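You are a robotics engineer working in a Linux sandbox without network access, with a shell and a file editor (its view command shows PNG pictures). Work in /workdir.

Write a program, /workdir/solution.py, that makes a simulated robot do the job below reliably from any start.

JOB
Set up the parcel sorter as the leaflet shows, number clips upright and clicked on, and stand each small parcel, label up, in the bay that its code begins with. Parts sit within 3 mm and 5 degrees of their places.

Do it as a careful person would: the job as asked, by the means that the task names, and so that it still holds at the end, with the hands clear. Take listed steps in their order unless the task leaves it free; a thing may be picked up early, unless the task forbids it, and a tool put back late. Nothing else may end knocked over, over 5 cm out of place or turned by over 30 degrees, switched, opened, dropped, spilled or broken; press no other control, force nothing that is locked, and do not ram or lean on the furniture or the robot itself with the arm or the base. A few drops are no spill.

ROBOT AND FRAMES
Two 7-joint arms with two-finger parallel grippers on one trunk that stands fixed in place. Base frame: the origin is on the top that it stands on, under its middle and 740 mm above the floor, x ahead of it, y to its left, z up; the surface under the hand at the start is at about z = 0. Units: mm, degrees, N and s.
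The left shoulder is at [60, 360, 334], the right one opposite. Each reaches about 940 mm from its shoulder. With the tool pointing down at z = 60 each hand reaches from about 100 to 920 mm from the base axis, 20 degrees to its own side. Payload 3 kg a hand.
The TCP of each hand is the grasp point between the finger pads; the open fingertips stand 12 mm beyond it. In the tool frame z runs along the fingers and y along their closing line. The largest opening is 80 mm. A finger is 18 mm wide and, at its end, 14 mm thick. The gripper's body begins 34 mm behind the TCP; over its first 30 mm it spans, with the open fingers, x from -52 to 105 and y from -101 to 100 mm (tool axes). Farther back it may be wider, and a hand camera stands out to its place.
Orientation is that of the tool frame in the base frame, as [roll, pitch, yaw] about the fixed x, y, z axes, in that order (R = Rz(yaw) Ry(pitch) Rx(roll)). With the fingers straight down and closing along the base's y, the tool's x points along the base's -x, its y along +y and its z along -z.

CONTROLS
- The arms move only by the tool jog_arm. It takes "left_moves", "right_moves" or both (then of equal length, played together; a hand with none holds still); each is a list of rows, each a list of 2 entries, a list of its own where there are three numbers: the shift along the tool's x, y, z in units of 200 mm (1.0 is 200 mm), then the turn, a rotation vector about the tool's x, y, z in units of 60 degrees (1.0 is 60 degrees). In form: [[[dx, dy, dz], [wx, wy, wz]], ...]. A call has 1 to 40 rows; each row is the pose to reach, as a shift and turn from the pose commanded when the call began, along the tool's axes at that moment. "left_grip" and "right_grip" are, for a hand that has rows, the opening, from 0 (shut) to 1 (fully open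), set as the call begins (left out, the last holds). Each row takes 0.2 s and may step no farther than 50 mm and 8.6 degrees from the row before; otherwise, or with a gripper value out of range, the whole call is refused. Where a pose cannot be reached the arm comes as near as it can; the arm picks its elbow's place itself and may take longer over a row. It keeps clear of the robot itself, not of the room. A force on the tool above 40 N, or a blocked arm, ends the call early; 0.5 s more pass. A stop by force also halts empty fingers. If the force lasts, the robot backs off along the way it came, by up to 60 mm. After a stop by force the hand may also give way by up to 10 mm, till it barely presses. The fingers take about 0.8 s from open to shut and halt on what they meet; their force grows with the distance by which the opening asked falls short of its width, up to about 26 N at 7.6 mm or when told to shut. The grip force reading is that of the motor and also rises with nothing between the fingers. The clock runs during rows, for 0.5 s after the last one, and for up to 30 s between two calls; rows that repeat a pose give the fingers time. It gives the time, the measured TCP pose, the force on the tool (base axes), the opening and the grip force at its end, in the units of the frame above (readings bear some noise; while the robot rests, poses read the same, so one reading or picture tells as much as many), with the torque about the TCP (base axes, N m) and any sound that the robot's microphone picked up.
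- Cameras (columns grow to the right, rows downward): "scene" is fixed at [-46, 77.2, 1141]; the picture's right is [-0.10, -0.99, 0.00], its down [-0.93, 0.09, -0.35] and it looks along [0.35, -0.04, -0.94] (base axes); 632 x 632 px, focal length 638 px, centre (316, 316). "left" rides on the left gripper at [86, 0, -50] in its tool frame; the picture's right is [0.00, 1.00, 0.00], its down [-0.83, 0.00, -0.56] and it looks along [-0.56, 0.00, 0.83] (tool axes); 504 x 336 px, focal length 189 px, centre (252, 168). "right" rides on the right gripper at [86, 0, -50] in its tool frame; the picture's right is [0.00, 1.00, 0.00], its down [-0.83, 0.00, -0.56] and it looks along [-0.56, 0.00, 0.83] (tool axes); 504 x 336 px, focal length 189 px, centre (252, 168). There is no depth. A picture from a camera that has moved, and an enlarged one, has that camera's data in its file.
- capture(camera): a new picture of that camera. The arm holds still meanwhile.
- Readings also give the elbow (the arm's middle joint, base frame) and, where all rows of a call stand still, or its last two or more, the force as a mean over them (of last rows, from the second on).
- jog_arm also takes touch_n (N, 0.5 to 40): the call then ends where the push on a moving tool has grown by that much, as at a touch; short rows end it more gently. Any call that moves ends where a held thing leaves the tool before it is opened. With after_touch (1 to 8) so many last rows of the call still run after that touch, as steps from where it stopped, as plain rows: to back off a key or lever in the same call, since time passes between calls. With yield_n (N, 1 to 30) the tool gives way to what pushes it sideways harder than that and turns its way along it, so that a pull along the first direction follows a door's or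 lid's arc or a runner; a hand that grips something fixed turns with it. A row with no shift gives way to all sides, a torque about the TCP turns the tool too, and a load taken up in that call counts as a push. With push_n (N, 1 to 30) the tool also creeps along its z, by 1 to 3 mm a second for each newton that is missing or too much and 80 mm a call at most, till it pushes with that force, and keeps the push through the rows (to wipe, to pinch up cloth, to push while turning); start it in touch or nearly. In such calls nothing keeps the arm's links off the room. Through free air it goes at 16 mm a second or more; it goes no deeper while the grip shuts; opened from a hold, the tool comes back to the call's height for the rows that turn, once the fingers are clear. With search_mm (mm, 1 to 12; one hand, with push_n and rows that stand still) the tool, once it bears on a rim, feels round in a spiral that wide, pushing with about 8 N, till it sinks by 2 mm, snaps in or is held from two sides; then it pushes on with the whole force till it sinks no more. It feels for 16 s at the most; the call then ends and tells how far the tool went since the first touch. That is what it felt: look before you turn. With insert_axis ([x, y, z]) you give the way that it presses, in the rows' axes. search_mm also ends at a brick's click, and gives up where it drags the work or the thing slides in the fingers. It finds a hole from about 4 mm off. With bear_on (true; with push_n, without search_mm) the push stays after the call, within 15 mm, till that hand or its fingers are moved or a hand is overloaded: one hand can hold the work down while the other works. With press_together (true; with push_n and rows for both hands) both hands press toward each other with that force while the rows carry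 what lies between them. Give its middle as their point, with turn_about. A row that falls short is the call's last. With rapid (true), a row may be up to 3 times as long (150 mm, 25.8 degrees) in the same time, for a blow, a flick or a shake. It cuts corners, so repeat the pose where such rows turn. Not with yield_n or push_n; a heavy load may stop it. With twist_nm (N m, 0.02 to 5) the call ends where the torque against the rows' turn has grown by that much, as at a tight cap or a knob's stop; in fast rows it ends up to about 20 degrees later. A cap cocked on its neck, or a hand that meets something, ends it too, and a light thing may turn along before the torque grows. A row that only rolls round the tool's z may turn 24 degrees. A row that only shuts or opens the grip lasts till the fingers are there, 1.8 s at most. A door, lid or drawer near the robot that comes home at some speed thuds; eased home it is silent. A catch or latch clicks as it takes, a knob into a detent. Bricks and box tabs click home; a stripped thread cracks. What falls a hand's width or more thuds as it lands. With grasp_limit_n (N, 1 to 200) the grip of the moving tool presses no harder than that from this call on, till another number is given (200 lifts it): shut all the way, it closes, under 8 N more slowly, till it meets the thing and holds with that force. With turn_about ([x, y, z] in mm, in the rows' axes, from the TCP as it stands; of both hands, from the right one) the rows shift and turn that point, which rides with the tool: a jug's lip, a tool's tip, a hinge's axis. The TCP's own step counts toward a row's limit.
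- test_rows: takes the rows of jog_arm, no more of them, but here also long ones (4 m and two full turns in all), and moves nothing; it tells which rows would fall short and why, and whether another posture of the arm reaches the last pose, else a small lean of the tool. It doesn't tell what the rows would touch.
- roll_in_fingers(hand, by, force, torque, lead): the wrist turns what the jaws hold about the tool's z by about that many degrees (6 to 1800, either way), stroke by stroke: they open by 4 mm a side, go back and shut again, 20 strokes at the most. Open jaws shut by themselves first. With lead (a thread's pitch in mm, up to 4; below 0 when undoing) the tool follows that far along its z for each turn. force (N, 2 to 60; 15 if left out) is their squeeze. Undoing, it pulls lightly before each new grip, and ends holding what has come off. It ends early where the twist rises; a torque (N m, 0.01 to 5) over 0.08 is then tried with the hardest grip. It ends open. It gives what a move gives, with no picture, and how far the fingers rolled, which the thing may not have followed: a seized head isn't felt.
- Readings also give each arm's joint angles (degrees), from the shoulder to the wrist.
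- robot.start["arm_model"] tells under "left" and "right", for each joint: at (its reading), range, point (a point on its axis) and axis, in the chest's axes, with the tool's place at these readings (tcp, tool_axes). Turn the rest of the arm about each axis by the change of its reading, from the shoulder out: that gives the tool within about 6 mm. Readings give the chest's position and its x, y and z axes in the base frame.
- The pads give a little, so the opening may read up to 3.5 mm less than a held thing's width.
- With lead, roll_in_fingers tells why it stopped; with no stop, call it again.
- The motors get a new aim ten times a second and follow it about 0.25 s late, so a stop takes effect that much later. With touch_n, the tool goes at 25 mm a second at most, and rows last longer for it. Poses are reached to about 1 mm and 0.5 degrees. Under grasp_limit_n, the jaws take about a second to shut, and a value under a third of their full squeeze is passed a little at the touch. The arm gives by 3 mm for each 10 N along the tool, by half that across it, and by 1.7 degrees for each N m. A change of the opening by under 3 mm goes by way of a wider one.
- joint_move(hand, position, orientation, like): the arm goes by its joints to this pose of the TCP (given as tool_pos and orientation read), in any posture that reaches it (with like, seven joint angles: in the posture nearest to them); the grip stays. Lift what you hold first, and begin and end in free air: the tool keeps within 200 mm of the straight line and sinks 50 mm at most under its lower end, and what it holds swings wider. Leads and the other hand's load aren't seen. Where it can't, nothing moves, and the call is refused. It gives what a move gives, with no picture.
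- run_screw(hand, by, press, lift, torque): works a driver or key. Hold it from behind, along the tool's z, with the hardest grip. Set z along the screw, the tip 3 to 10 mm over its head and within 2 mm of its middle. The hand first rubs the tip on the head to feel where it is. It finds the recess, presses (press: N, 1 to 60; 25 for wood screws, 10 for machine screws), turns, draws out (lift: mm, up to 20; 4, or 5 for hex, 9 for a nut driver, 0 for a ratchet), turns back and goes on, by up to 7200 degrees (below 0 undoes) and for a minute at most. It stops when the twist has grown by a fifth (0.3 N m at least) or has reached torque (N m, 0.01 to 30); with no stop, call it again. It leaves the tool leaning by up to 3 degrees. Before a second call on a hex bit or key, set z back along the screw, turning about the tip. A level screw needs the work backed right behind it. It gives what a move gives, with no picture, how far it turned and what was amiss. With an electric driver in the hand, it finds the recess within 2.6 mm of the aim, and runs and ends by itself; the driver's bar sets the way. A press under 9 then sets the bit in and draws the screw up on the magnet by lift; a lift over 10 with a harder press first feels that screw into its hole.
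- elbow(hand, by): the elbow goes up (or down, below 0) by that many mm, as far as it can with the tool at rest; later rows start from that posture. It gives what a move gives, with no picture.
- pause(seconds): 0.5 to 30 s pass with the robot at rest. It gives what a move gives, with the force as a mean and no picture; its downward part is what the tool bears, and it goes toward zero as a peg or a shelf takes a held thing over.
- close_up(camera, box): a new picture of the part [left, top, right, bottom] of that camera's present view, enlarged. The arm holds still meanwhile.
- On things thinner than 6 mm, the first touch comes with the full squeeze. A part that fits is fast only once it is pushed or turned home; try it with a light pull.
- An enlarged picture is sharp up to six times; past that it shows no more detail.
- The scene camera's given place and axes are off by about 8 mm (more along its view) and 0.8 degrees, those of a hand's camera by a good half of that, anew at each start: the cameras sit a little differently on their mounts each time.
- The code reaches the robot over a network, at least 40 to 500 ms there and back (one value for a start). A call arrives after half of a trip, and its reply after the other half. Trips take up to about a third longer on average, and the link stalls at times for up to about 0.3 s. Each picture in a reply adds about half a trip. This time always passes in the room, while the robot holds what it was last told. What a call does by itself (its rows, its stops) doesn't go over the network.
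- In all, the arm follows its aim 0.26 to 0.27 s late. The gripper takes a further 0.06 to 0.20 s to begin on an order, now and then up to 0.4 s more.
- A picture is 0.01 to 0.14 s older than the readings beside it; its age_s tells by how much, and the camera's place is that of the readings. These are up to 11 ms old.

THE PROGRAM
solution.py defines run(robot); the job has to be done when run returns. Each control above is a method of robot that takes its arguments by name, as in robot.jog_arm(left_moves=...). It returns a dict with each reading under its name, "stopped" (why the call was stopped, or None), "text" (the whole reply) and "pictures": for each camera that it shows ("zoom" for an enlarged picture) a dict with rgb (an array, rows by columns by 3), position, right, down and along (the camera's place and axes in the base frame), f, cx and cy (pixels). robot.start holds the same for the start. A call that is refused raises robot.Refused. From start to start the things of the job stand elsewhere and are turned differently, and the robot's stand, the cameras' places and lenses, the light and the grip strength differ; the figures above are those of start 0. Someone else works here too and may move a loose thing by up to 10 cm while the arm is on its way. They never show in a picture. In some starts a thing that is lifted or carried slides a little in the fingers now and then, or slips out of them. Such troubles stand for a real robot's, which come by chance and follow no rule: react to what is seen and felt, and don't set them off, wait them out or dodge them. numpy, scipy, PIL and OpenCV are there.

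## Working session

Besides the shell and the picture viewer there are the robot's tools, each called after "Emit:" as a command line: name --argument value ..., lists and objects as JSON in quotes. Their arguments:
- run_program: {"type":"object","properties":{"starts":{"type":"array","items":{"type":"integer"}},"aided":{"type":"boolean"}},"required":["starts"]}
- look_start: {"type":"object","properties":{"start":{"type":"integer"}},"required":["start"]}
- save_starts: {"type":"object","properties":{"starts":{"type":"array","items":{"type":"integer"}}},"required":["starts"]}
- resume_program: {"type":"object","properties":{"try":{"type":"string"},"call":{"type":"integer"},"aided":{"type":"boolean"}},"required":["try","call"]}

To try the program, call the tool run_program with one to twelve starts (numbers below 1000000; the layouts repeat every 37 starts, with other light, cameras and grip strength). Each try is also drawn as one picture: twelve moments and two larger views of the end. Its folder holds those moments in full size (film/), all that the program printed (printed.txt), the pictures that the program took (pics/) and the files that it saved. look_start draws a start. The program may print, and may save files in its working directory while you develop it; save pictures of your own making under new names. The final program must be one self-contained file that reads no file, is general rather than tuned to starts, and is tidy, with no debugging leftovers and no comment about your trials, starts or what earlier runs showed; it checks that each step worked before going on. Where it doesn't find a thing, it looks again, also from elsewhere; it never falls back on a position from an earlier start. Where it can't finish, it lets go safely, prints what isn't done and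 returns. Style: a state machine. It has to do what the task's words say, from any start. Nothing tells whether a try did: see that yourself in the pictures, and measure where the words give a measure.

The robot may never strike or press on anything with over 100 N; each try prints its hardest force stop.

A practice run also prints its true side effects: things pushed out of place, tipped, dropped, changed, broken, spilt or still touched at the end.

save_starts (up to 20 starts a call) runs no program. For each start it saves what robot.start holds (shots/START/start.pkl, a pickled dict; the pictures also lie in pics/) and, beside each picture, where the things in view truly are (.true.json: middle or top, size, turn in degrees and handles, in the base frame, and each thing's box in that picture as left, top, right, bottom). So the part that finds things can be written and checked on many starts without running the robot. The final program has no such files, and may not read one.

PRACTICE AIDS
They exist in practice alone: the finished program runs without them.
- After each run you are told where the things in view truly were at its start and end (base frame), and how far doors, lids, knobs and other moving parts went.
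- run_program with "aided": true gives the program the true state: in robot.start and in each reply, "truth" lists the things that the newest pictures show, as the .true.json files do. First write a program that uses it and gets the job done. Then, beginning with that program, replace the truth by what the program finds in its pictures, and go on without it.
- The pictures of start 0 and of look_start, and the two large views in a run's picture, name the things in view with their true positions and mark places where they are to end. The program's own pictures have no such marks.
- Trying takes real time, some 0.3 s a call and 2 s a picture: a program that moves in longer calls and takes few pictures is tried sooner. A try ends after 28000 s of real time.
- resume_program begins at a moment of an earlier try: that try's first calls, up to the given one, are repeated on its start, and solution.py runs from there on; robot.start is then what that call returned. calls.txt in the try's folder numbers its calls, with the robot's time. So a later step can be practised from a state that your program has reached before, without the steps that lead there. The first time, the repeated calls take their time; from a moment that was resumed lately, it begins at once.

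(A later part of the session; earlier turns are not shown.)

```bash
cd /workdir && wc -l src/*.py && cat src/e_transfer.py
```

```text
   103 src/a_geometry.py
   155 src/b_kit.py
   128 src/c_arm.py
   186 src/d_hand.py
   160 src/e_planner.py
   397 src/e_transfer.py
   151 src/f_edges.py
   167 src/g_looks.py
    60 src/h_mover.py
   252 src/i_eyes.py
   189 src/j_skills.py
   176 src/k_job.py
  2124 total
# ---------------------------------------------------------------------------- planning the transfers

CARRY_HEIGHT = {"short divider": 78, "long divider": 78, "clip": 84, "parcel": 98}  # of a part's foot
DIVIDER_LEAN = 7.0  # how far the long divider can lean in its holder
CLIP_LEAN = 25.0  # a clip that is let go at this lean drops on the face below it
LEAFLET_GIVES = (0, 12, 26)  # how far the hand may ease the leaflet back to make room
PITCHES = {0: 0, 15: 1, -15: 1.2, 25: 2, -25: 2.4, 35: 3, -35: 4, 45: 4.5, -45: 5, 55: 6}  # of the tool, with their costs
PUSHER = 5.0  # the opening with which a part is pushed
FINGERTIP_SWEEP = np.array([(x, y, 12) for x in (-9, 0, 9) for y in np.linspace(-0.5, 0.5, 25)])  # y in openings
DEAR = 11.0  # a transfer that costs more is only made if nothing better is found
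AWKWARD = 10.0  # for a pick that costs more, it may be better to make room or to push the part first
HOPELESS = 20.0  # the cost that stands for no way at all
NEAR = 220.0  # parts that are closer together can be in the way of taking each other

# The turns that lay a box on each of its faces, upright first.
RESTS = [np.eye(3), turn(X, 90), turn(X, -90), turn(Y, 90), turn(Y, -90), turn(X, 180)]


@dataclass(eq=False)
class Grasp:
    tool: np.ndarray  # in the part's frame
    width: float
    cost: float
    tip: np.ndarray = field(default_factory=pose)  # how the part moves as the fingers shut, in its frame
    exact: bool = True


@dataclass(eq=False)
class Stance:
    """How an arm stands to take or leave a part: it comes straight down from hover to tool."""
    hand: object
    tool: np.ndarray
    up: np.ndarray  # aslant, for a part that leans
    lift: float
    joints: np.ndarray
    park: tuple  # where the other arm waits
    opening: float
    cost: float

    @property
    def hover(self):
        return shifted(self.tool, self.up * self.lift)


@dataclass(eq=False)
class Transfer:
    part: Part
    grasp: Grasp
    pick: Stance
    goal: np.ndarray
    put: Stance
    cost: float
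    final: bool = False
    give: float = 0


def resting(part, rotation, x, y, level=0.0):
    return pose((x, y, level + np.abs(rotation[Z]) @ part.size / 2), rotation)


def upwards(at):
    """The direction of that axis of a pose which is nearest to the vertical, scaled to rise by 1."""
    axis = at[:3, np.argmax(np.abs(at[Z, :3]))]
    return axis / axis[Z]


def laid_flat(part, at, level=0.0):
    """The pose of a leaning part once it has dropped on its face."""
    righting = Rotation.align_vectors([(0, 0, 1)], [upwards(at)])[0].as_matrix()
    return resting(part, righting @ at[:3, :3], *at[:2, 3], level)


def turns_needed(part, rotation):
    """How many transfers it takes to stand a part upright; each turns it about the line between the fingers."""
    if rotation[Z, Z] > 0.7:
        return 0
    return 1 if abs(rotation[Z, X]) > 0.7 or (part.kind == "clip" and rotation[Z, Z] > -0.7) else 2


def grasps(part, at, few=False):
    """Ways to hold a part that rests at this pose, the most natural first; few leaves out the in-between ones."""
    up_axis = np.argmax(np.abs(at[Z, :3]))
    up, height = np.eye(3)[up_axis] * np.sign(at[Z, up_axis]), part.size[up_axis]
    if part.is_divider:
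        depths = {6: 0, 0: 0.5, -3: 1} if height > 10 else {-8.5: 0}
        offsets = {0: 0, 25: 1, 50: 2.5} if part.kind == "short divider" else {0: 0, 30: 1, 60: 3}
    elif part.kind == "clip":
        depths, offsets = {4: 0, 1.5: 0.3, -2: 1}, {0: 0, 5: 1}
    else:
        depths, offsets = {10: 0, 4: 0.3, 0: 0.6, -2.5: 1.2}, {0: 0, 6: 0.2, 18: 1.5, 30: 3}
    if few:
        depths, offsets = ({key: costs[key] for key in (min(costs), max(costs))} for costs in (depths, offsets))
    found = []
    for axis, side in itertools.product(range(3), (1, -1)):
        if axis == up_axis or part.size[axis] > FULLY_OPEN - 3:
            continue
        across = np.eye(3)[axis] * side
        level = np.column_stack([np.cross(up, across), across, -up])
        for depth, offset, pitch in itertools.product(depths, {*offsets, *(-o for o in offsets)}, PITCHES):
            if abs(offset) + 8 <= np.abs(level[:, X]) @ part.size / 2:
                tool = pose(up * (height / 2 - depth) + level[:, X] * offset, level @ turn(Y, pitch))
                found.append(Grasp(tool, part.size[axis], depths[depth] + offsets[abs(offset)] + PITCHES[pitch]))
    if part.kind == "long divider" and up_axis == Z:
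        foot = pose(-up * height / 2)
        found += [Grasp(g.tool, g.width, g.cost + 0.5, foot @ pose(rotation=turn(X, lean)) @ inverse(foot))
                  for g in found for lean in (DIVIDER_LEAN, -DIVIDER_LEAN)]
    return sorted(found, key=lambda grasp: grasp.cost)


def rough_grasps(part, at, step=15):
    """Grasps of a clip askew or off its middle, which do to get it out of a tight place."""
    found, top = [], at[Z, 3] + np.abs(at[Z, :3]) @ part.size / 2
    pitches = [pitch for pitch in PITCHES if abs(pitch) < 40 and part.kind == "clip"]
    for yaw, depth, pitch in itertools.product(range(0, 360, step), (4, -2), pitches):
        tool = inverse(at) @ flat(*at[:2, 3], top - depth, yaw) @ pose(rotation=DOWN @ turn(Y, pitch))
        found += [Grasp(tool, 24, 3 + abs(shift) / 15 + (depth < 0) + PITCHES[pitch], pose(tool[:3, Y] * shift), exact=False)
                  for shift in (0, 20, -20)]
    return sorted(found, key=lambda grasp: grasp.cost)


def pushers(part, at, way):
    """Tool poses behind a part from which the fingers can push it this way, with their costs, cheapest first."""
    top = at[Z, 3] + np.abs(at[Z, :3]) @ part.size / 2
    behind = at[:3, 3] * (1, 1, 0) - way * (np.abs(way @ at[:3, :3]) @ part.size / 2 + 5)
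    path, found = flat(*behind, np.degrees(np.arctan2(way[Y], way[X]))), []
    for tilt, towards, spin in itertools.product((0, 15, 30, 45, 60), range(0, 360, 30), range(0, 360, 30)):
        rotation = turn(Z, towards) @ turn(Y, tilt) @ turn(Z, spin - towards) @ DOWN
        fingers = finger_points(PUSHER) @ rotation.T
        height = max(max(top - 16, 2) - fingers[:, Z].min(), 5.5 - (PALM @ rotation[Z]).min())
        if (tilt or not towards) and height + fingers[:, Z].min() < top - 7:
            fingers = fingers[height + fingers[:, Z] < top + 2]
            ahead = fingers[:, X].max()
            front = fingers[fingers[:, X] > ahead - 2.5, Y]
            tool = path @ pose((-ahead, -(front.min() + front.max()) / 2, height), rotation)
            found.append((tool, tilt / 12 + 2 * max(0, 1 - np.ptp(front) / 24)))
    return sorted(found, key=lambda pusher: pusher[1])


class Planner:
    """Decides which part is moved next, with which grasp and to where."""

    def __init__(self, navigator):
        self.navigator, self.world, self.hands = navigator, navigator.world, navigator.hands

    def room(self, part, at, tool, obstacles, plays=(9, 6, 4, 2.5, 1.5), least_gap=0.3, width=None):
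        """The opening and a cost for tightness, or None where the gripper does not fit."""
        palm = apply(tool, PALM)
        if palm[:, Z].min() < 5 or apply(tool, finger_points(20))[:, Z].min() < 1.4:
            return None
        palm_gap = obstacles.clearance(palm, enough=14)
        if palm_gap < 2.5 or (np.abs(apply(inverse(at), palm)) < part.size / 2 + 3).all(1).any():
            return None
        if width is None:
            width = 2 * np.abs(apply(inverse(tool) @ at, corners(part.size))[:, Y]).max()
        options = []
        for play in plays:
            opening = round(min(width + 2 * play, FULLY_OPEN), 1)
            gap = obstacles.clearance(apply(tool, finger_points(opening)), enough=6)
            if gap > least_gap:
                tightness = (6 - gap) * 0.5 + max(0, min(6, plays[0]) - play) * 0.4
                options.append((tightness + 3 * max(0, least_gap + 1.2 - min(gap, play)), opening))
            if gap == 6:
                break
        if not options:
            return None
        cost, opening = min(options)
        return opening, cost + (14 - palm_gap) * 0.25

    @staticmethod
    def straddles(part, at, tool, opening, obstacles):
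        """Whether the fingers would shut on something else together with the part."""
        swept = apply(tool, FINGERTIP_SWEEP * (1, opening, 1))
        beside = (np.abs(apply(inverse(at), swept)) > part.size / 2 + 1).any(1)
        return beside.any() and obstacles.clearance(swept[beside], enough=1) < -0.5

    def stance(self, hand, part, at, tool, room, obstacles, limit, then=()):
        """How an arm can stand for a tool pose at a cost under the limit, or None."""
        opening, cost = room[0], room[1] + part.misgivings(hand, tool)
        up = upwards(at) if at is part.pose else np.eye(3)[Z]
        usual = max(45, CARRY_HEIGHT[part.kind] - apply(at, corners(part.size))[:, Z].min())
        for lift, extra in ((usual, 0), (48, 1.5))[:1 + (usual > 55)]:
            tools = [shifted(tool, up * lift), shifted(tool, up * lift / 2), *then, tool]
            found = cost + extra < limit and self.navigator.posture(hand, tools, obstacles, limit - cost - extra)
            if found:
                joints, park, strain = found
                return Stance(hand, tool, up, lift, joints, park, opening, cost + extra + strain)
        return None

    def picks(self, part, at, grasp, obstacles, limit):
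        """The stances, of either hand and under the limit, for taking a part with a grasp."""
        tool = at @ grasp.tip @ grasp.tool
        able = [hand for hand in self.hands if hand.within_reach(tool)]
        room = able and self.room(part, at, tool, obstacles)
        for hand in able if room and not self.straddles(part, at, tool, room[0], obstacles) else ():
            cost = room[1] + grasp.cost + 0.4 * (hand.parked is not None)
            stance = self.stance(hand, part, at, tool, (room[0], cost), obstacles, limit)
            if stance:
                yield stance

    def easiest(self, part, at, candidates, obstacles, limit):
        """The cheapest grasp and stance under the limit, or None."""
        best = None
        for grasp in candidates:
            for stance in self.picks(part, at, grasp, obstacles, limit) if grasp.cost + 1 < limit else ():
                if stance.cost < limit:
                    best, limit = (grasp, stance), stance.cost
        return best

    def hardness(self, part, at, obstacles, limit=HOPELESS):
        """About the cost of the easiest pick, up to the limit."""
        pick = self.easiest(part, at, grasps(part, at, few=True) + rough_grasps(part, at, 30), obstacles, limit)
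        return pick[1].cost if pick else limit

    def tightness(self, part, obstacles):
        """The cost of the easiest way to fit the part in its place."""
        place, least = part.places(self.world.tray)[0], HOPELESS
        for grasp, hand in itertools.product(grasps(part, place, few=True), self.hands):
            stance = grasp.cost + 0.5 < least and self.put(hand, part, place, grasp, obstacles, least - grasp.cost)
            if stance:
                least = min(least, grasp.cost + stance.cost)
        return least

    def crowding(self, at):
        """A cost for lying near the arms' bases, the mast or the bench's front edge."""
        room = [norm(at[:2, 3] - hand.arm.shoulder[:2]) - 300 for hand in self.hands]
        return -np.minimum(0, room + [norm(at[:2, 3]) - 180, at[X, 3] - 130]).sum() / 20

    def put(self, hand, part, goal, grasp, obstacles, limit):
        tool = goal @ grasp.tool
        room = tool[Z, Z] < -0.5 and hand.within_reach(tool) and self.room(part, goal, tool, obstacles, (4, 2.5, 1.5), -1.5)
        return self.stance(hand, part, goal, tool, room, obstacles, limit) if room else None

    def cheapest(self, part, picks, goals, obstacles, limit):
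        """The best transfer under the limit from one of the picks to one of the goals, or None."""
        best = None
        for (grasp, pick), goal in itertools.product(picks, goals):
            put = pick.cost < limit and self.put(pick.hand, part, goal, grasp, obstacles, limit - pick.cost)
            cost = pick.cost + put.cost + norm(put.joints - pick.joints) / 200 if put else np.inf
            if cost < limit:
                best, limit = Transfer(part, grasp, pick, goal, put, cost), cost
        return best

    def direct(self, part, at, obstacles, limit=HOPELESS):
        """The best way to fit an upright part with a single grasp, or None."""
        best, places = None, part.places(self.world.tray)
        for grasp in grasps(part, at):
            if grasp.cost + 2.5 > limit:
                break
            picks = [(grasp, stance) for stance in self.picks(part, at, grasp, obstacles, limit)]
            transfer = self.cheapest(part, picks, places, obstacles, limit)
            if transfer:
                best, limit = replace(transfer, final=True), transfer.cost
        return best

    def free_spots(self, part):
        """Places on the table with room round them, the handiest first."""
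        spots = lattice(220, 900, 20) + (380, 0, 0)
        gaps = self.world.obstacles([part]).add_columns(self.hands).clearance(spots[:, None], enough=130)
        gaps -= max(part.size) / 2
        reach = np.array([np.abs(norm(spots - hand.arm.shoulder * (1, 1, 0), axis=1) - 460) for hand in self.hands])
        scores = reach.min(0) / 150 + np.maximum(0, reach.max(0) - 200) / 150 - np.minimum(gaps, 85) / 25
        scores += (norm(spots - part.pose[:3, 3], axis=1) + norm(spots - self.world.tray[:3, 3], axis=1)) / 600
        chosen = []
        for index in np.argsort(scores):
            if gaps[index] > 25 and len(chosen) < 6 and all(norm(spots[index] - spot) > 110 for spot in chosen):
                chosen.append(spots[index])
        return chosen

    def good_picks(self, part, obstacles):
        """The best pick of each sort, the cheapest first."""
        sorts, at = {}, part.pose
        picks = [(grasp, stance) for grasp in grasps(part, at) if grasp.cost < 8
                 for stance in self.picks(part, at, grasp, obstacles, HOPELESS)]
        rough = self.easiest(part, at, rough_grasps(part, at), obstacles, min([HOPELESS] + [s.cost for _, s in picks]))
        for grasp, stance in sorted(picks + [rough] * bool(rough), key=lambda pick: pick[1].cost):
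            sort = (stance.hand, *np.round(grasp.tool[:3, Y]), *np.round(grasp.tool[:3, Z] * 3))
            sorts.setdefault(sort, (grasp, stance))
        return list(sorts.values())

    def aside(self, part, obstacles, onwards=True):
        """A transfer to a free spot; onwards, to one from which the part can be fitted or is nearer to upright."""
        picks, needed = self.good_picks(part, obstacles), turns_needed(part, part.pose)
        left = max(0, needed - onwards)
        rests = [rest for rest in RESTS if turns_needed(part, rest) == left]
        if left < needed and part.kind == "clip":  # the hand cannot lean far enough so low down
            rests = [turn(axis, lean) @ rest for rest in rests for axis in (X, Y) for lean in (CLIP_LEAN, -CLIP_LEAN)]
        best, least = None, 40
        for count, spot in enumerate(self.free_spots(part) if picks else ()):
            goals = [resting(part, turn(Z, yaw) @ rest, *spot[:2]) for yaw in range(0, 360, 45) for rest in rests]
            options = filter(None, (self.cheapest(part, picks, [goal], obstacles, least) for goal in goals))
            for transfer in sorted(options, key=lambda transfer: transfer.cost)[:4]:
                onward = not left and self.direct(part, laid_flat(part, transfer.goal), obstacles, least - transfer.cost)
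                cost = transfer.cost + (onward.cost if onward else np.inf if onwards and not left else 12)
                if cost < least:
                    best, least = transfer, cost
            if best and (count > 1 or least < picks[0][1].cost + 7):
                break
        return best and replace(best, cost=least + 2)

    def pusher(self, part, way, distance, obstacles, limit):
        """The stance for a push, if there is one that costs less than the limit."""
        at, best = part.pose, None
        shifts = way * np.array([[0], [0.5], [1]]) * (distance + 5)
        for tool, cost in pushers(part, at, way):
            if cost + 1 > limit:
                break
            rooms = (self.room(part, shifted(at, s), shifted(tool, s), obstacles, (PUSHER / 2,), width=0) for s in shifts)
            rooms, end = list(itertools.takewhile(bool, rooms)), shifted(tool, shifts[-1])
            for hand in self.hands if len(rooms) == len(shifts) else ():
                stance = hand.within_reach(end) and self.stance(hand, part, at, tool, (PUSHER, max(rooms)[1] + cost),
                                                                obstacles, limit, [raised(end, 40), end])
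                if stance:
                    best, limit = stance, stance.cost
        return best

    def shove(self, part, obstacles, limit=np.inf):
        """A push along the table after which the part is easier to take; its cost includes that of taking it."""
        at, ends = part.pose, []
        fixed = self.world.obstacles([part]).add_columns(self.hands)
        skin = apply(at, box_surface(-part.size / 2, part.size / 2, 10))
        least_gap = min(4, fixed.clearance(skin) - 0.5)
        face = at[:3, np.argmin(np.abs(at[Z, :3]))] * (1, 1, 0)
        for angle in range(0, 360, 30):
            way, askew = turn(Z, angle) @ face / norm(face), angle % 90 > 0
            for distance in (35, 70, 110)[:3 - askew]:
                goal = shifted(at, way * distance)
                if fixed.clearance(skin + way * distance) < least_gap or goal[X, 3] < min(at[X, 3] - 10, 90):
                    break
                cost = self.hardness(part, goal, obstacles) + self.crowding(goal) - self.crowding(at) + 2 * askew
                ends.append((cost + distance / 100, way, distance, goal))
        best = None
        for cost, way, distance, goal in sorted(ends, key=lambda end: end[0]):
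            stance = self.pusher(part, way, distance, obstacles, min(2 * (limit - cost), HOPELESS))
            if stance:
                limit = cost + stance.cost / 2
                best = Transfer(part, None, stance, goal, replace(stance, tool=shifted(stance.tool, way * (distance + 5))), limit)
        return best

    def carry(self, part):
        """The best transfer that takes a part to its place, or to a spot from which it can get there."""
        world, found = self.world, []
        by_leaflet = norm(apply(inverse(world.leaflet), part.pose[:3, 3]) / (110, 330, np.inf), np.inf) < 1
        for give, straight in itertools.product(LEAFLET_GIVES[:1 + 2 * by_leaflet], (True, False)):
            obstacles = world.obstacles([part], give)
            if straight:
                transfer = part.upright and self.direct(part, part.pose, obstacles)
            else:
                transfer = not part.is_divider and self.aside(part, obstacles)
            if transfer:
                found.append(replace(transfer, give=give, cost=transfer.cost + give / 8))
                if found[-1].cost < DEAR:
                    break
        return min(found, key=lambda transfer: transfer.cost, default=None)

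    def clear_away(self, part):
        obstacles = self.world.obstacles([part])
        return self.aside(part, obstacles, onwards=False) or self.shove(part, obstacles)

    def make_room(self, part, site, measure, needed):
        """A transfer of a loose part that is in the way at a site, if that is worth it or needed."""
        loose = [other for other in self.world.parts
                 if not (other is part or other.done or other.is_divider or other.pose is None)]
        near = sorted((other for other in loose if difference(other.pose, site)[0] < NEAR),
                      key=lambda other: difference(other.pose, site)[0])
        now = near and measure(self.world.obstacles([part]))
        for group in [[other] for other in near] + [near[:count] for count in range(2, len(near) + 1)]:
            gain = now - measure(self.world.obstacles([part, *group]))
            transfer = gain > 3 and self.clear_away(group[-1])
            if transfer and (needed or transfer.pick.cost / 2 + 2 < gain):
                return transfer
        return None

    def plan(self, part):
        """The next transfer on behalf of a part, or None."""
        place = part.places(self.world.tray)[0]
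        helper = self.make_room(part, place, lambda obstacles: self.tightness(part, obstacles), False)
        transfer = helper or self.carry(part)
        if not part.upright and not part.is_divider:
            transfer = transfer or self.aside(part, self.world.obstacles([part]), onwards=False)
        if helper or (transfer and (transfer.pick.cost < AWKWARD or not part.upright)):
            return transfer
        helper = self.make_room(part, part.pose, lambda obstacles: self.hardness(part, part.pose, obstacles), not transfer)
        if not helper and not part.is_divider:
            helper = self.shove(part, self.world.obstacles([part]), transfer.pick.cost - 6 if transfer else np.inf)
        return helper or transfer

    def shut_in(self, part, others):
        """The other parts that are much harder to take once this one is in its place."""
        place, found = part.places(self.world.tray)[0], []
        for other in others if not part.is_divider else ():
            if other is not part and other.pose is not None and difference(other.pose, place)[0] < NEAR:
                obstacles = self.world.obstacles([part, other])
                before = self.hardness(other, other.pose, obstacles)
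                if self.hardness(other, other.pose, obstacles.add_box(place, part.size)) > max(before + 2, 6):
                    found.append(other)
        return found
```

```bash
cd /workdir && cat src/b_kit.py src/d_hand.py && cat t.py t2.py
```

```text
# ---------------------------------------------------------------------------- the kit

# The tray's frame lies on the table under its middle, x towards the far wall and y to the left.
FLOOR, WALL_TOP, PEG_TOP, WALL_FACE = 5.8, 42.0, 52.0, 68.6
BAYS = {n: np.array([35.5 if n < 4 else -35.5, 105.0 * (1 - (n - 1) % 3)]) for n in range(1, 7)}
PEGS = {n: np.array([77.2 * np.sign(x), y + 28]) for n, (x, y) in BAYS.items()}
SLOTS = (157.5, 52.5, -52.5, -157.5)
PARCEL_SIZES = {1: (89, 53, 62), 2: (83, 49, 72), 3: (91, 48, 55),
                4: (85, 54, 68), 5: (81, 51, 58), 6: (88, 50, 76)}
PARCEL_SPACING = {2: 1.0, 5: -1.0}  # these stand a little outwards, to leave room for a finger between them
LEAFLET_SIZE, LEAFLET_LEAN = (193, 420, 265), 63.0

# Fixed things, in the tray's frame: x from, x to, y from, y to, height.
TRAY_BLOCKS = [(-84, 84, -196, 196, FLOOR), (WALL_FACE, 84, -172, 172, WALL_TOP), (-84, -WALL_FACE, -172, 172, WALL_TOP)]
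TRAY_BLOCKS += [(x - 3, x + 3, y - 6, y + 6, PEG_TOP) for x, y in PEGS.values()]
HOLDER_BLOCKS = [(-66, 37, 208, 372, 14), (141, 170, -42, 42, 14)]
OTHER_KIT_BLOCKS = [(-92, 70, 412, 560, 37), (-80, 255, 572, 680, 30), (-110, 440, 680, 1400, 90),
                    (190, 440, 730, 1400, 280)]
WALL_BLOCKS = [(435, 900, -1500, 2000, 2000), (-900, 900, -1500, -985, 2000)]
# The camera mast, in the base frame.
MAST_BLOCKS = [(-120, 76, -26, 26, 113), (-38, 38, -38, 38, 113), (-50, 50, -32, 32, 50), (-32, 32, -50, 50, 50),
               (-130, 24, -18, 18, 2000)]


@dataclass(eq=False)
class Part:
    """A loose part. Its frame is at its middle, x along its length and z through its top."""
    kind: str
    number: int
    step: int  # of the leaflet
    size: np.ndarray
    place: np.ndarray  # where it belongs, in the tray's frame
    stored: np.ndarray = None  # where its holder is, in the tray's frame
    pose: np.ndarray = None  # where it was last seen or put
    last_place: np.ndarray = None  # where to look first when its pose is not known
    done: bool = False
    setbacks: int = 0
    transfers: int = 0
    failures: list = field(default_factory=list)  # the hands and tool poses that did not work

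    def __str__(self):
        return f"{self.kind} {self.number}" if self.number else self.kind

    @property
    def is_divider(self):
        return self.kind.endswith("divider")

    @property
    def upright(self):
        return self.pose[Z, Z] > 0.9

    def forget(self, near):
        self.pose, self.last_place = None, near[:3, 3] * (1, 1, 0)

    def fits(self, tray):
        """Whether it is in its place, with some tolerance left over for the error of measuring."""
        misses = [difference(self.pose, place) for place in self.places(tray, 0)] if self.pose is not None else []
        return any(distance < 2.4 and angle < 4 for distance, angle in misses)

    def misgivings(self, hand, tool):
        """A cost for trying again what did not work before."""
        return 4.0 * sum(hand is failed and max(difference(tool, at)) < 22 for failed, at in self.failures)

    def places(self, tray, spacing=1):
        """The poses in which it is to be fitted; a divider may go in either way round."""
        outwards = spacing * PARCEL_SPACING.get(self.number, 0) * (self.kind == "parcel")
        return [tray @ flat(outwards, 0, 0) @ self.place @ flat(0, 0, 0, yaw) for yaw in (0, 180)[:1 + self.is_divider]]


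def kit_parts():
    """All parts, in the order of the leaflet."""
    def part(kind, number, step, size, xy, foot, yaw, stored=None):
        return Part(kind, number, step, np.array(size, float), flat(*xy, foot + size[Z] / 2, yaw), stored)

    parts = [part("short divider", k + 1, 2, (148, 5, 36), (0, y), FLOOR, 0, flat(-15, 233 + 38 * k, 22))
             for k, y in enumerate(SLOTS)]
    parts.append(part("long divider", 0, 3, (344, 5, 36), (0, 0), FLOOR, 90, flat(155, 0, 22, 90)))
    parts += [part("clip", n, 4, (28, 17, 20), xy, WALL_TOP, -90) for n, xy in PEGS.items()]
    parts += [part("parcel", n, 5 + (n > 3), PARCEL_SIZES[n], xy, FLOOR, -90) for n, xy in BAYS.items()]
    return parts


class Obstacles:
    """Upright blocks standing on the table. A block's front may lean back."""

    def __init__(self):
        self.blocks = np.zeros((0, 9))

    def add(self, frame, x0, x1, y0, y1, top, lean=90):
        middle = apply(frame, ((x0 + x1) / 2, (y0 + y1) / 2, 0))[:2]
        directions = [function(np.radians(angle)) for angle in (yaw_of(frame), lean) for function in (np.cos, np.sin)]
        self.blocks = np.vstack([self.blocks, (*middle, (x1 - x0) / 2, (y1 - y0) / 2, top, *directions)])
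        return self

    def add_box(self, frame, size):
        level = frame[:3, np.argmin(np.abs(frame[Z, :3]))]
        upright = flat(0, 0, 0, np.degrees(np.arctan2(level[Y], level[X])))
        points = apply(inverse(upright) @ frame, corners(size))
        low, high = points.min(0), points.max(0)
        return self.add(upright, low[X], high[X], low[Y], high[Y], high[Z])

    def add_columns(self, hands):
        """The arms' own bases, which a carried part must pass."""
        for hand, yaw in itertools.product(hands, (0, 45)):
            self.add(flat(*hand.arm.shoulder[:2], 0, yaw), -62, 62, -62, 62, 400)
            self.add(flat(*hand.arm.shoulder[:2], 0), -155, 75, -95, 95, 20)
        return self

    def clearance(self, points, radii=0.0, enough=30.0):
        """The least gap between the blocks and each set of spheres, counted up to enough."""
        def gaps(at, blocks):
            middle_x, middle_y, half_x, half_y, top, cos, sin, cos_lean, sin_lean = blocks.T
            dx, dy, z = at[..., X, None] - middle_x, at[..., Y, None] - middle_y, at[..., Z, None]
            x, y = dx * cos + dy * sin, dy * cos - dx * sin
            sides = np.maximum(np.maximum(x - half_x, z * cos_lean - (x + half_x) * sin_lean), np.abs(y) - half_y)
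            return np.maximum(sides, z - top)

        low, high = points.reshape(-1, 3).min(0), points.reshape(-1, 3).max(0)
        reach = np.max(radii) + enough
        near = gaps(np.r_[(low + high)[:2] / 2, low[Z]], self.blocks) < norm((high - low)[:2]) / 2 + reach
        blocks = self.blocks[near & (self.blocks[:, 4] > low[Z] - reach)]
        return np.minimum((gaps(points, blocks).min(-1, initial=reach) - radii).min(-1), enough)


class World:
    """What is known about the bench."""

    def __init__(self):
        self.tray = None
        self.leaflet = None  # its frame is on the table at the middle of its front edge, x backwards
        self.parts = kit_parts()
        self.surveyed = False

    def obstacles(self, without=(), give=0):
        """All that is in a hand's way, with the leaflet pushed back by give."""
        found = Obstacles()
        for block in MAST_BLOCKS:
            found.add(pose(), *block)
        if self.tray is None:
            return found.add(pose(), -200, 2000, -2000, 2000, 100).add(pose(), 440, 2000, -2000, 2000, 290)
        for block in TRAY_BLOCKS + HOLDER_BLOCKS + OTHER_KIT_BLOCKS + WALL_BLOCKS:
            found.add(self.tray, *block)
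        depth, width, height = LEAFLET_SIZE
        if self.leaflet is None:
            found.add(self.tray, 165, 440, -330, 330, height + 10, LEAFLET_LEAN)
        else:
            found.add(self.leaflet, give, depth + give, -width / 2, width / 2, height, LEAFLET_LEAN)
        if not self.surveyed:
            found.add(self.tray, -500, 440, -1000, 700, 85)
        for part in self.parts:
            if part.pose is not None and part not in without:
                found.add_box(part.pose, part.size)
        return found


# ---------------------------------------------------------------------------- hands and cameras

class Picture:
    """A picture with the place of the camera that took it."""

    def __init__(self, data, hand, fingers=()):
        axes = Rotation.from_matrix(np.transpose([data["right"], data["down"], data["along"]])).as_matrix()
        self.rgb = cv2.GaussianBlur(np.asarray(data["rgb"], np.float32), (0, 0), 0.6) * np.float32(hand.balance)
        self.hand, self.stated = hand, pose(data["position"], axes)
        self.camera = self.stated @ hand.mount
        self.focal, self.centre = data["f"], np.array([data["cx"], data["cy"]]) - 0.5
        self.size = np.array(self.rgb.shape[1::-1])
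        self.free = np.ones(self.rgb.shape[:2], np.uint8)
        for finger in fingers:
            cv2.fillConvexPoly(self.free, cv2.convexHull(self.project(finger).astype(np.int32)), 0)
        self.free = cv2.erode(self.free, np.ones((7, 7)), borderValue=0)

    def project(self, points):
        local = (np.asarray(points) - self.camera[:3, 3]) @ self.camera[:3, :3]
        return local[..., :2] / np.maximum(local[..., 2:], 1e-3) * self.focal + self.centre

    def ray(self, pixels):
        plane = (np.asarray(pixels) - self.centre) / self.focal
        return np.concatenate([plane, np.ones_like(plane[..., :1])], -1) @ self.camera[:3, :3].T

    def at_height(self, pixels, height):
        ray = self.ray(pixels)
        return self.camera[:3, 3] + ray * (height - self.camera[Z, 3]) / np.minimum(ray[..., 2:], -1e-3)

    def scale(self, at):
        """Pixels to the mm at a pose."""
        return self.focal / max((at[:3, 3] - self.camera[:3, 3]) @ self.camera[:3, Z], 50)

    def colours(self, pixels):
        if not pixels.size:
            return np.zeros(pixels.shape[:-1] + (3,))
        return cv2.remap(self.rgb, np.float32(pixels), None, cv2.INTER_LINEAR, borderMode=cv2.BORDER_REPLICATE)

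    def clear(self, pixels):
        """Whether pixels lie in the picture and beside the hand's own fingers."""
        columns, rows = np.moveaxis(np.clip(pixels + 0.5, 0, self.size - 1).astype(int), -1, 0)
        return self.free[rows, columns] > 0

    def shows(self, points):
        return self.clear(self.project(points))

    def white_balance(self):
        """Gains that turn the bench, which fills most of a wide picture, grey."""
        colours = self.rgb[self.free > 0] + 1
        colours = colours[(colours.mean(1) > np.median(colours)) & (colours.max(1) < 250)]
        return 1 / np.median(colours / colours.mean(1, keepdims=True), 0)


class Hand:
    """One arm's controls and latest readings."""

    def __init__(self, robot, name, readings):
        self.robot, self.name, self.readings = robot, name, readings
        self.arm = Arm(robot.start["arm_model"][name], robot.start["chest position"])
        self.aim = self.tool  # the commanded pose, from which jog rows count
        self.mount = pose()  # how the camera sits, against its stated place
        self.balance = np.ones(3)  # gains that undo the camera's colour cast
        self.view = self.picture(robot.start["pictures"][name])
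        self.stated_lens = inverse(self.tool) @ self.view.stated
        self.parked = None  # its park, while it waits out of the way
        self.part, self.held = None, None  # what it holds, and that part's pose in the tool's frame
        self.held_width = None
        self.pops = []  # where it was when a clip was heard to come loose

    def tool_in(self, readings):
        rotation = Rotation.from_euler("xyz", readings[f"{self.name}_orientation"], degrees=True)
        return pose(readings[f"{self.name}_tool_pos"], rotation.as_matrix())

    @property
    def tool(self):
        return self.tool_in(self.readings)

    @property
    def joints(self):
        return np.array(self.readings[f"{self.name}_joint angles"], float)

    @property
    def width(self):
        return self.readings[f"{self.name}_width"]

    @property
    def force(self):
        return np.array(self.readings[f"{self.name}_ft_force"], float)

    @property
    def moment(self):
        return 1000 * np.array(self.readings[f"{self.name}_moment"], float)  # N mm

    @property
    def lens(self):
        """The camera's pose in the tool's frame."""
        return self.stated_lens @ self.mount

    @property
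    def load(self):
        """Points on the held part, in the tool's frame."""
        if self.part is None:
            return np.zeros((0, 3))
        return apply(self.held, box_surface(-self.part.size / 2, self.part.size / 2, 22))

    def take_note(self, reply):
        """Keeps a move's readings, and notices a clip coming loose or a part falling out of the fingers."""
        self.readings.update(reply)
        if "pop" in str(reply.get("heard")):
            self.pops.append(self.tool)
        part = self.part
        if part and self.width < min(self.held_width, min(part.size)) - 2.5:
            part.forget(self.tool)
            self.part = None
            raise Slip(f"{part} slipped out of the fingers")

    def arrived(self, goal, tolerance=4):
        return max(difference(self.tool, goal)) < tolerance

    def within_reach(self, tool):
        return norm(apply(tool, (0, 0, -Arm.TOOL)) - self.arm.shoulder) < 805

    def rows(self, goal, step, hold=0):
        six = untwist(inverse(self.aim) @ goal)
        count = int(np.ceil(max(norm(six[:3]) / step, norm(six[3:]) / 8, 1)))
        shares = [k / count for k in range(1, count + 1)] + [1] * hold
        return {f"{self.name}_moves": [[list(six[:3] * s / 200), list(six[3:] * s / 60)] for s in shares]}

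    def jog(self, goal, step=30, hold=0, opening=None, **options):
        """Moves straight to a pose, and returns the reply."""
        if opening is not None:
            options[f"{self.name}_grip"] = float(np.clip(opening / FULLY_OPEN, 0, 1))
        reply = self.robot.jog_arm(**self.rows(goal, step, hold), **options)
        start, self.aim, self.parked = self.aim, goal, None
        if reply["stopped"]:
            way, got = untwist(inverse(start) @ goal), (inverse(start) @ self.tool_in(reply))[:3, 3]
            self.aim = start @ twist(way * np.clip(got @ way[:3] / max(way[:3] @ way[:3], 1e-6), 0, 1))
        self.take_note(reply)
        return reply

    def grip(self, opening, **options):
        return self.jog(self.aim, opening=opening, **options)

    def open(self):
        if self.width < FULLY_OPEN - 2:
            self.grip(FULLY_OPEN)

    def swing(self, joints, halvings=3):
        """Goes by the joints to a posture, in shorter legs if need be, and tells whether the robot agreed to."""
        for leg in self.arm.legs(self.joints, joints):
            goal = self.arm.tool(leg)
            angles = Rotation.from_matrix(goal[:3, :3]).as_euler("xyz", degrees=True)
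            try:
                reply = self.robot.joint_move(hand=self.name, position=goal[:3, 3].tolist(),
                                              orientation=angles.tolist(), like=leg.tolist())
            except self.robot.Refused:
                if halvings and all(self.swing(stop, halvings - 1) for stop in ((self.joints + leg) / 2, leg)):
                    continue
                return False
            self.aim, self.parked = self.tool_in(reply) if reply["stopped"] else goal, None
            self.take_note(reply)
            if not self.arrived(goal, 6):
                raise Setback(f"the {self.name} arm did not get where it was sent")
        return True

    def picture(self, data):
        fingers = apply(self.tool, finger_points(self.width))
        return Picture(data, self, (fingers[::2], fingers[1::2]))

    def view_from(self, tool, error=np.eye(4)):
        """A stand-in for the wide picture that the camera would take with the tool at a pose."""
        self.view.camera = tool @ self.lens @ error
        return self.view

    def photograph(self, points=None):
        """A picture by the hand's camera, enlarged round the points if there are any."""
        if points is None:
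            return self.picture(self.robot.capture(camera=self.name)["pictures"][self.name])
        view = self.view_from(self.tool)
        pixels = np.clip(view.project(points), 0, view.size)
        box = view.size * np.clip((np.ptp(pixels, axis=0) / view.size).max(), 1 / 6, 1)
        low = np.clip((pixels.min(0) + pixels.max(0) - box) / 2, 0, view.size - box)
        box = [int(round(edge)) for edge in (*low, *(low + box))]
        return self.picture(self.robot.close_up(camera=self.name, box=box)["pictures"]["zoom"])


from sim import *
job=mkjob(29); W=job.world; P=job.planner
for name in('clip 3','parcel 6','parcel 3'):
    p=[x for x in W.parts if str(x)==name][0]; old=p.pose
    for k,rest in enumerate(RESTS[1:2]+RESTS[3:]):
        p.pose=resting(p,turn(Z,20)@rest,490,-60 if p.kind=='clip' else 470); s='';t0=time.time()
        for _ in range(5):
            T=P.plan(p)
            if T is None: s+=' FAIL'; break
            s+=' [%s %s %.0f+%.0f up%s]'%(T.part,'push' if T.grasp is None else T.pick.hand.name[0],T.pick.cost,T.put.cost,T.goal[2,:3].round(1))
            if T.final: break
            T.part.pose=laid_flat(T.part,T.goal)
        print(name,rest[2].round(),s,'%ds'%(time.time()-t0),flush=True)
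    p.pose=old
from sim import *
job=mkjob(29); W=job.world; P=job.planner
for name,rest,xy in(('parcel 3',RESTS[3],(520,500)),('clip 3',RESTS[1],(480,400))):
  p=[x for x in W.parts if str(x)==name][0]
  for q in W.parts:
    if q.kind=='clip' and q is not p: q.pose=None
  for yaw in range(0,360,45):
    p.pose=resting(p,turn(Z,yaw)@rest,*xy); O=W.obstacles([p]); t0=time.time()
    picks=P.good_picks(p,O); rests=[np.eye(3)] if p.kind=='parcel' else [turn(a,l) for a in(X,Y) for l in(25,-25)]
    T=P.cheapest(p,picks,[resting(p,turn(Z,y)@r,*xy) for y in range(0,360,45) for r in rests],O,40)
    print(name,yaw,len(picks),T and (round(T.pick.cost,1),round(T.put.cost,1),T.pick.hand.name),'%.1f'%(time.time()-t0))
```

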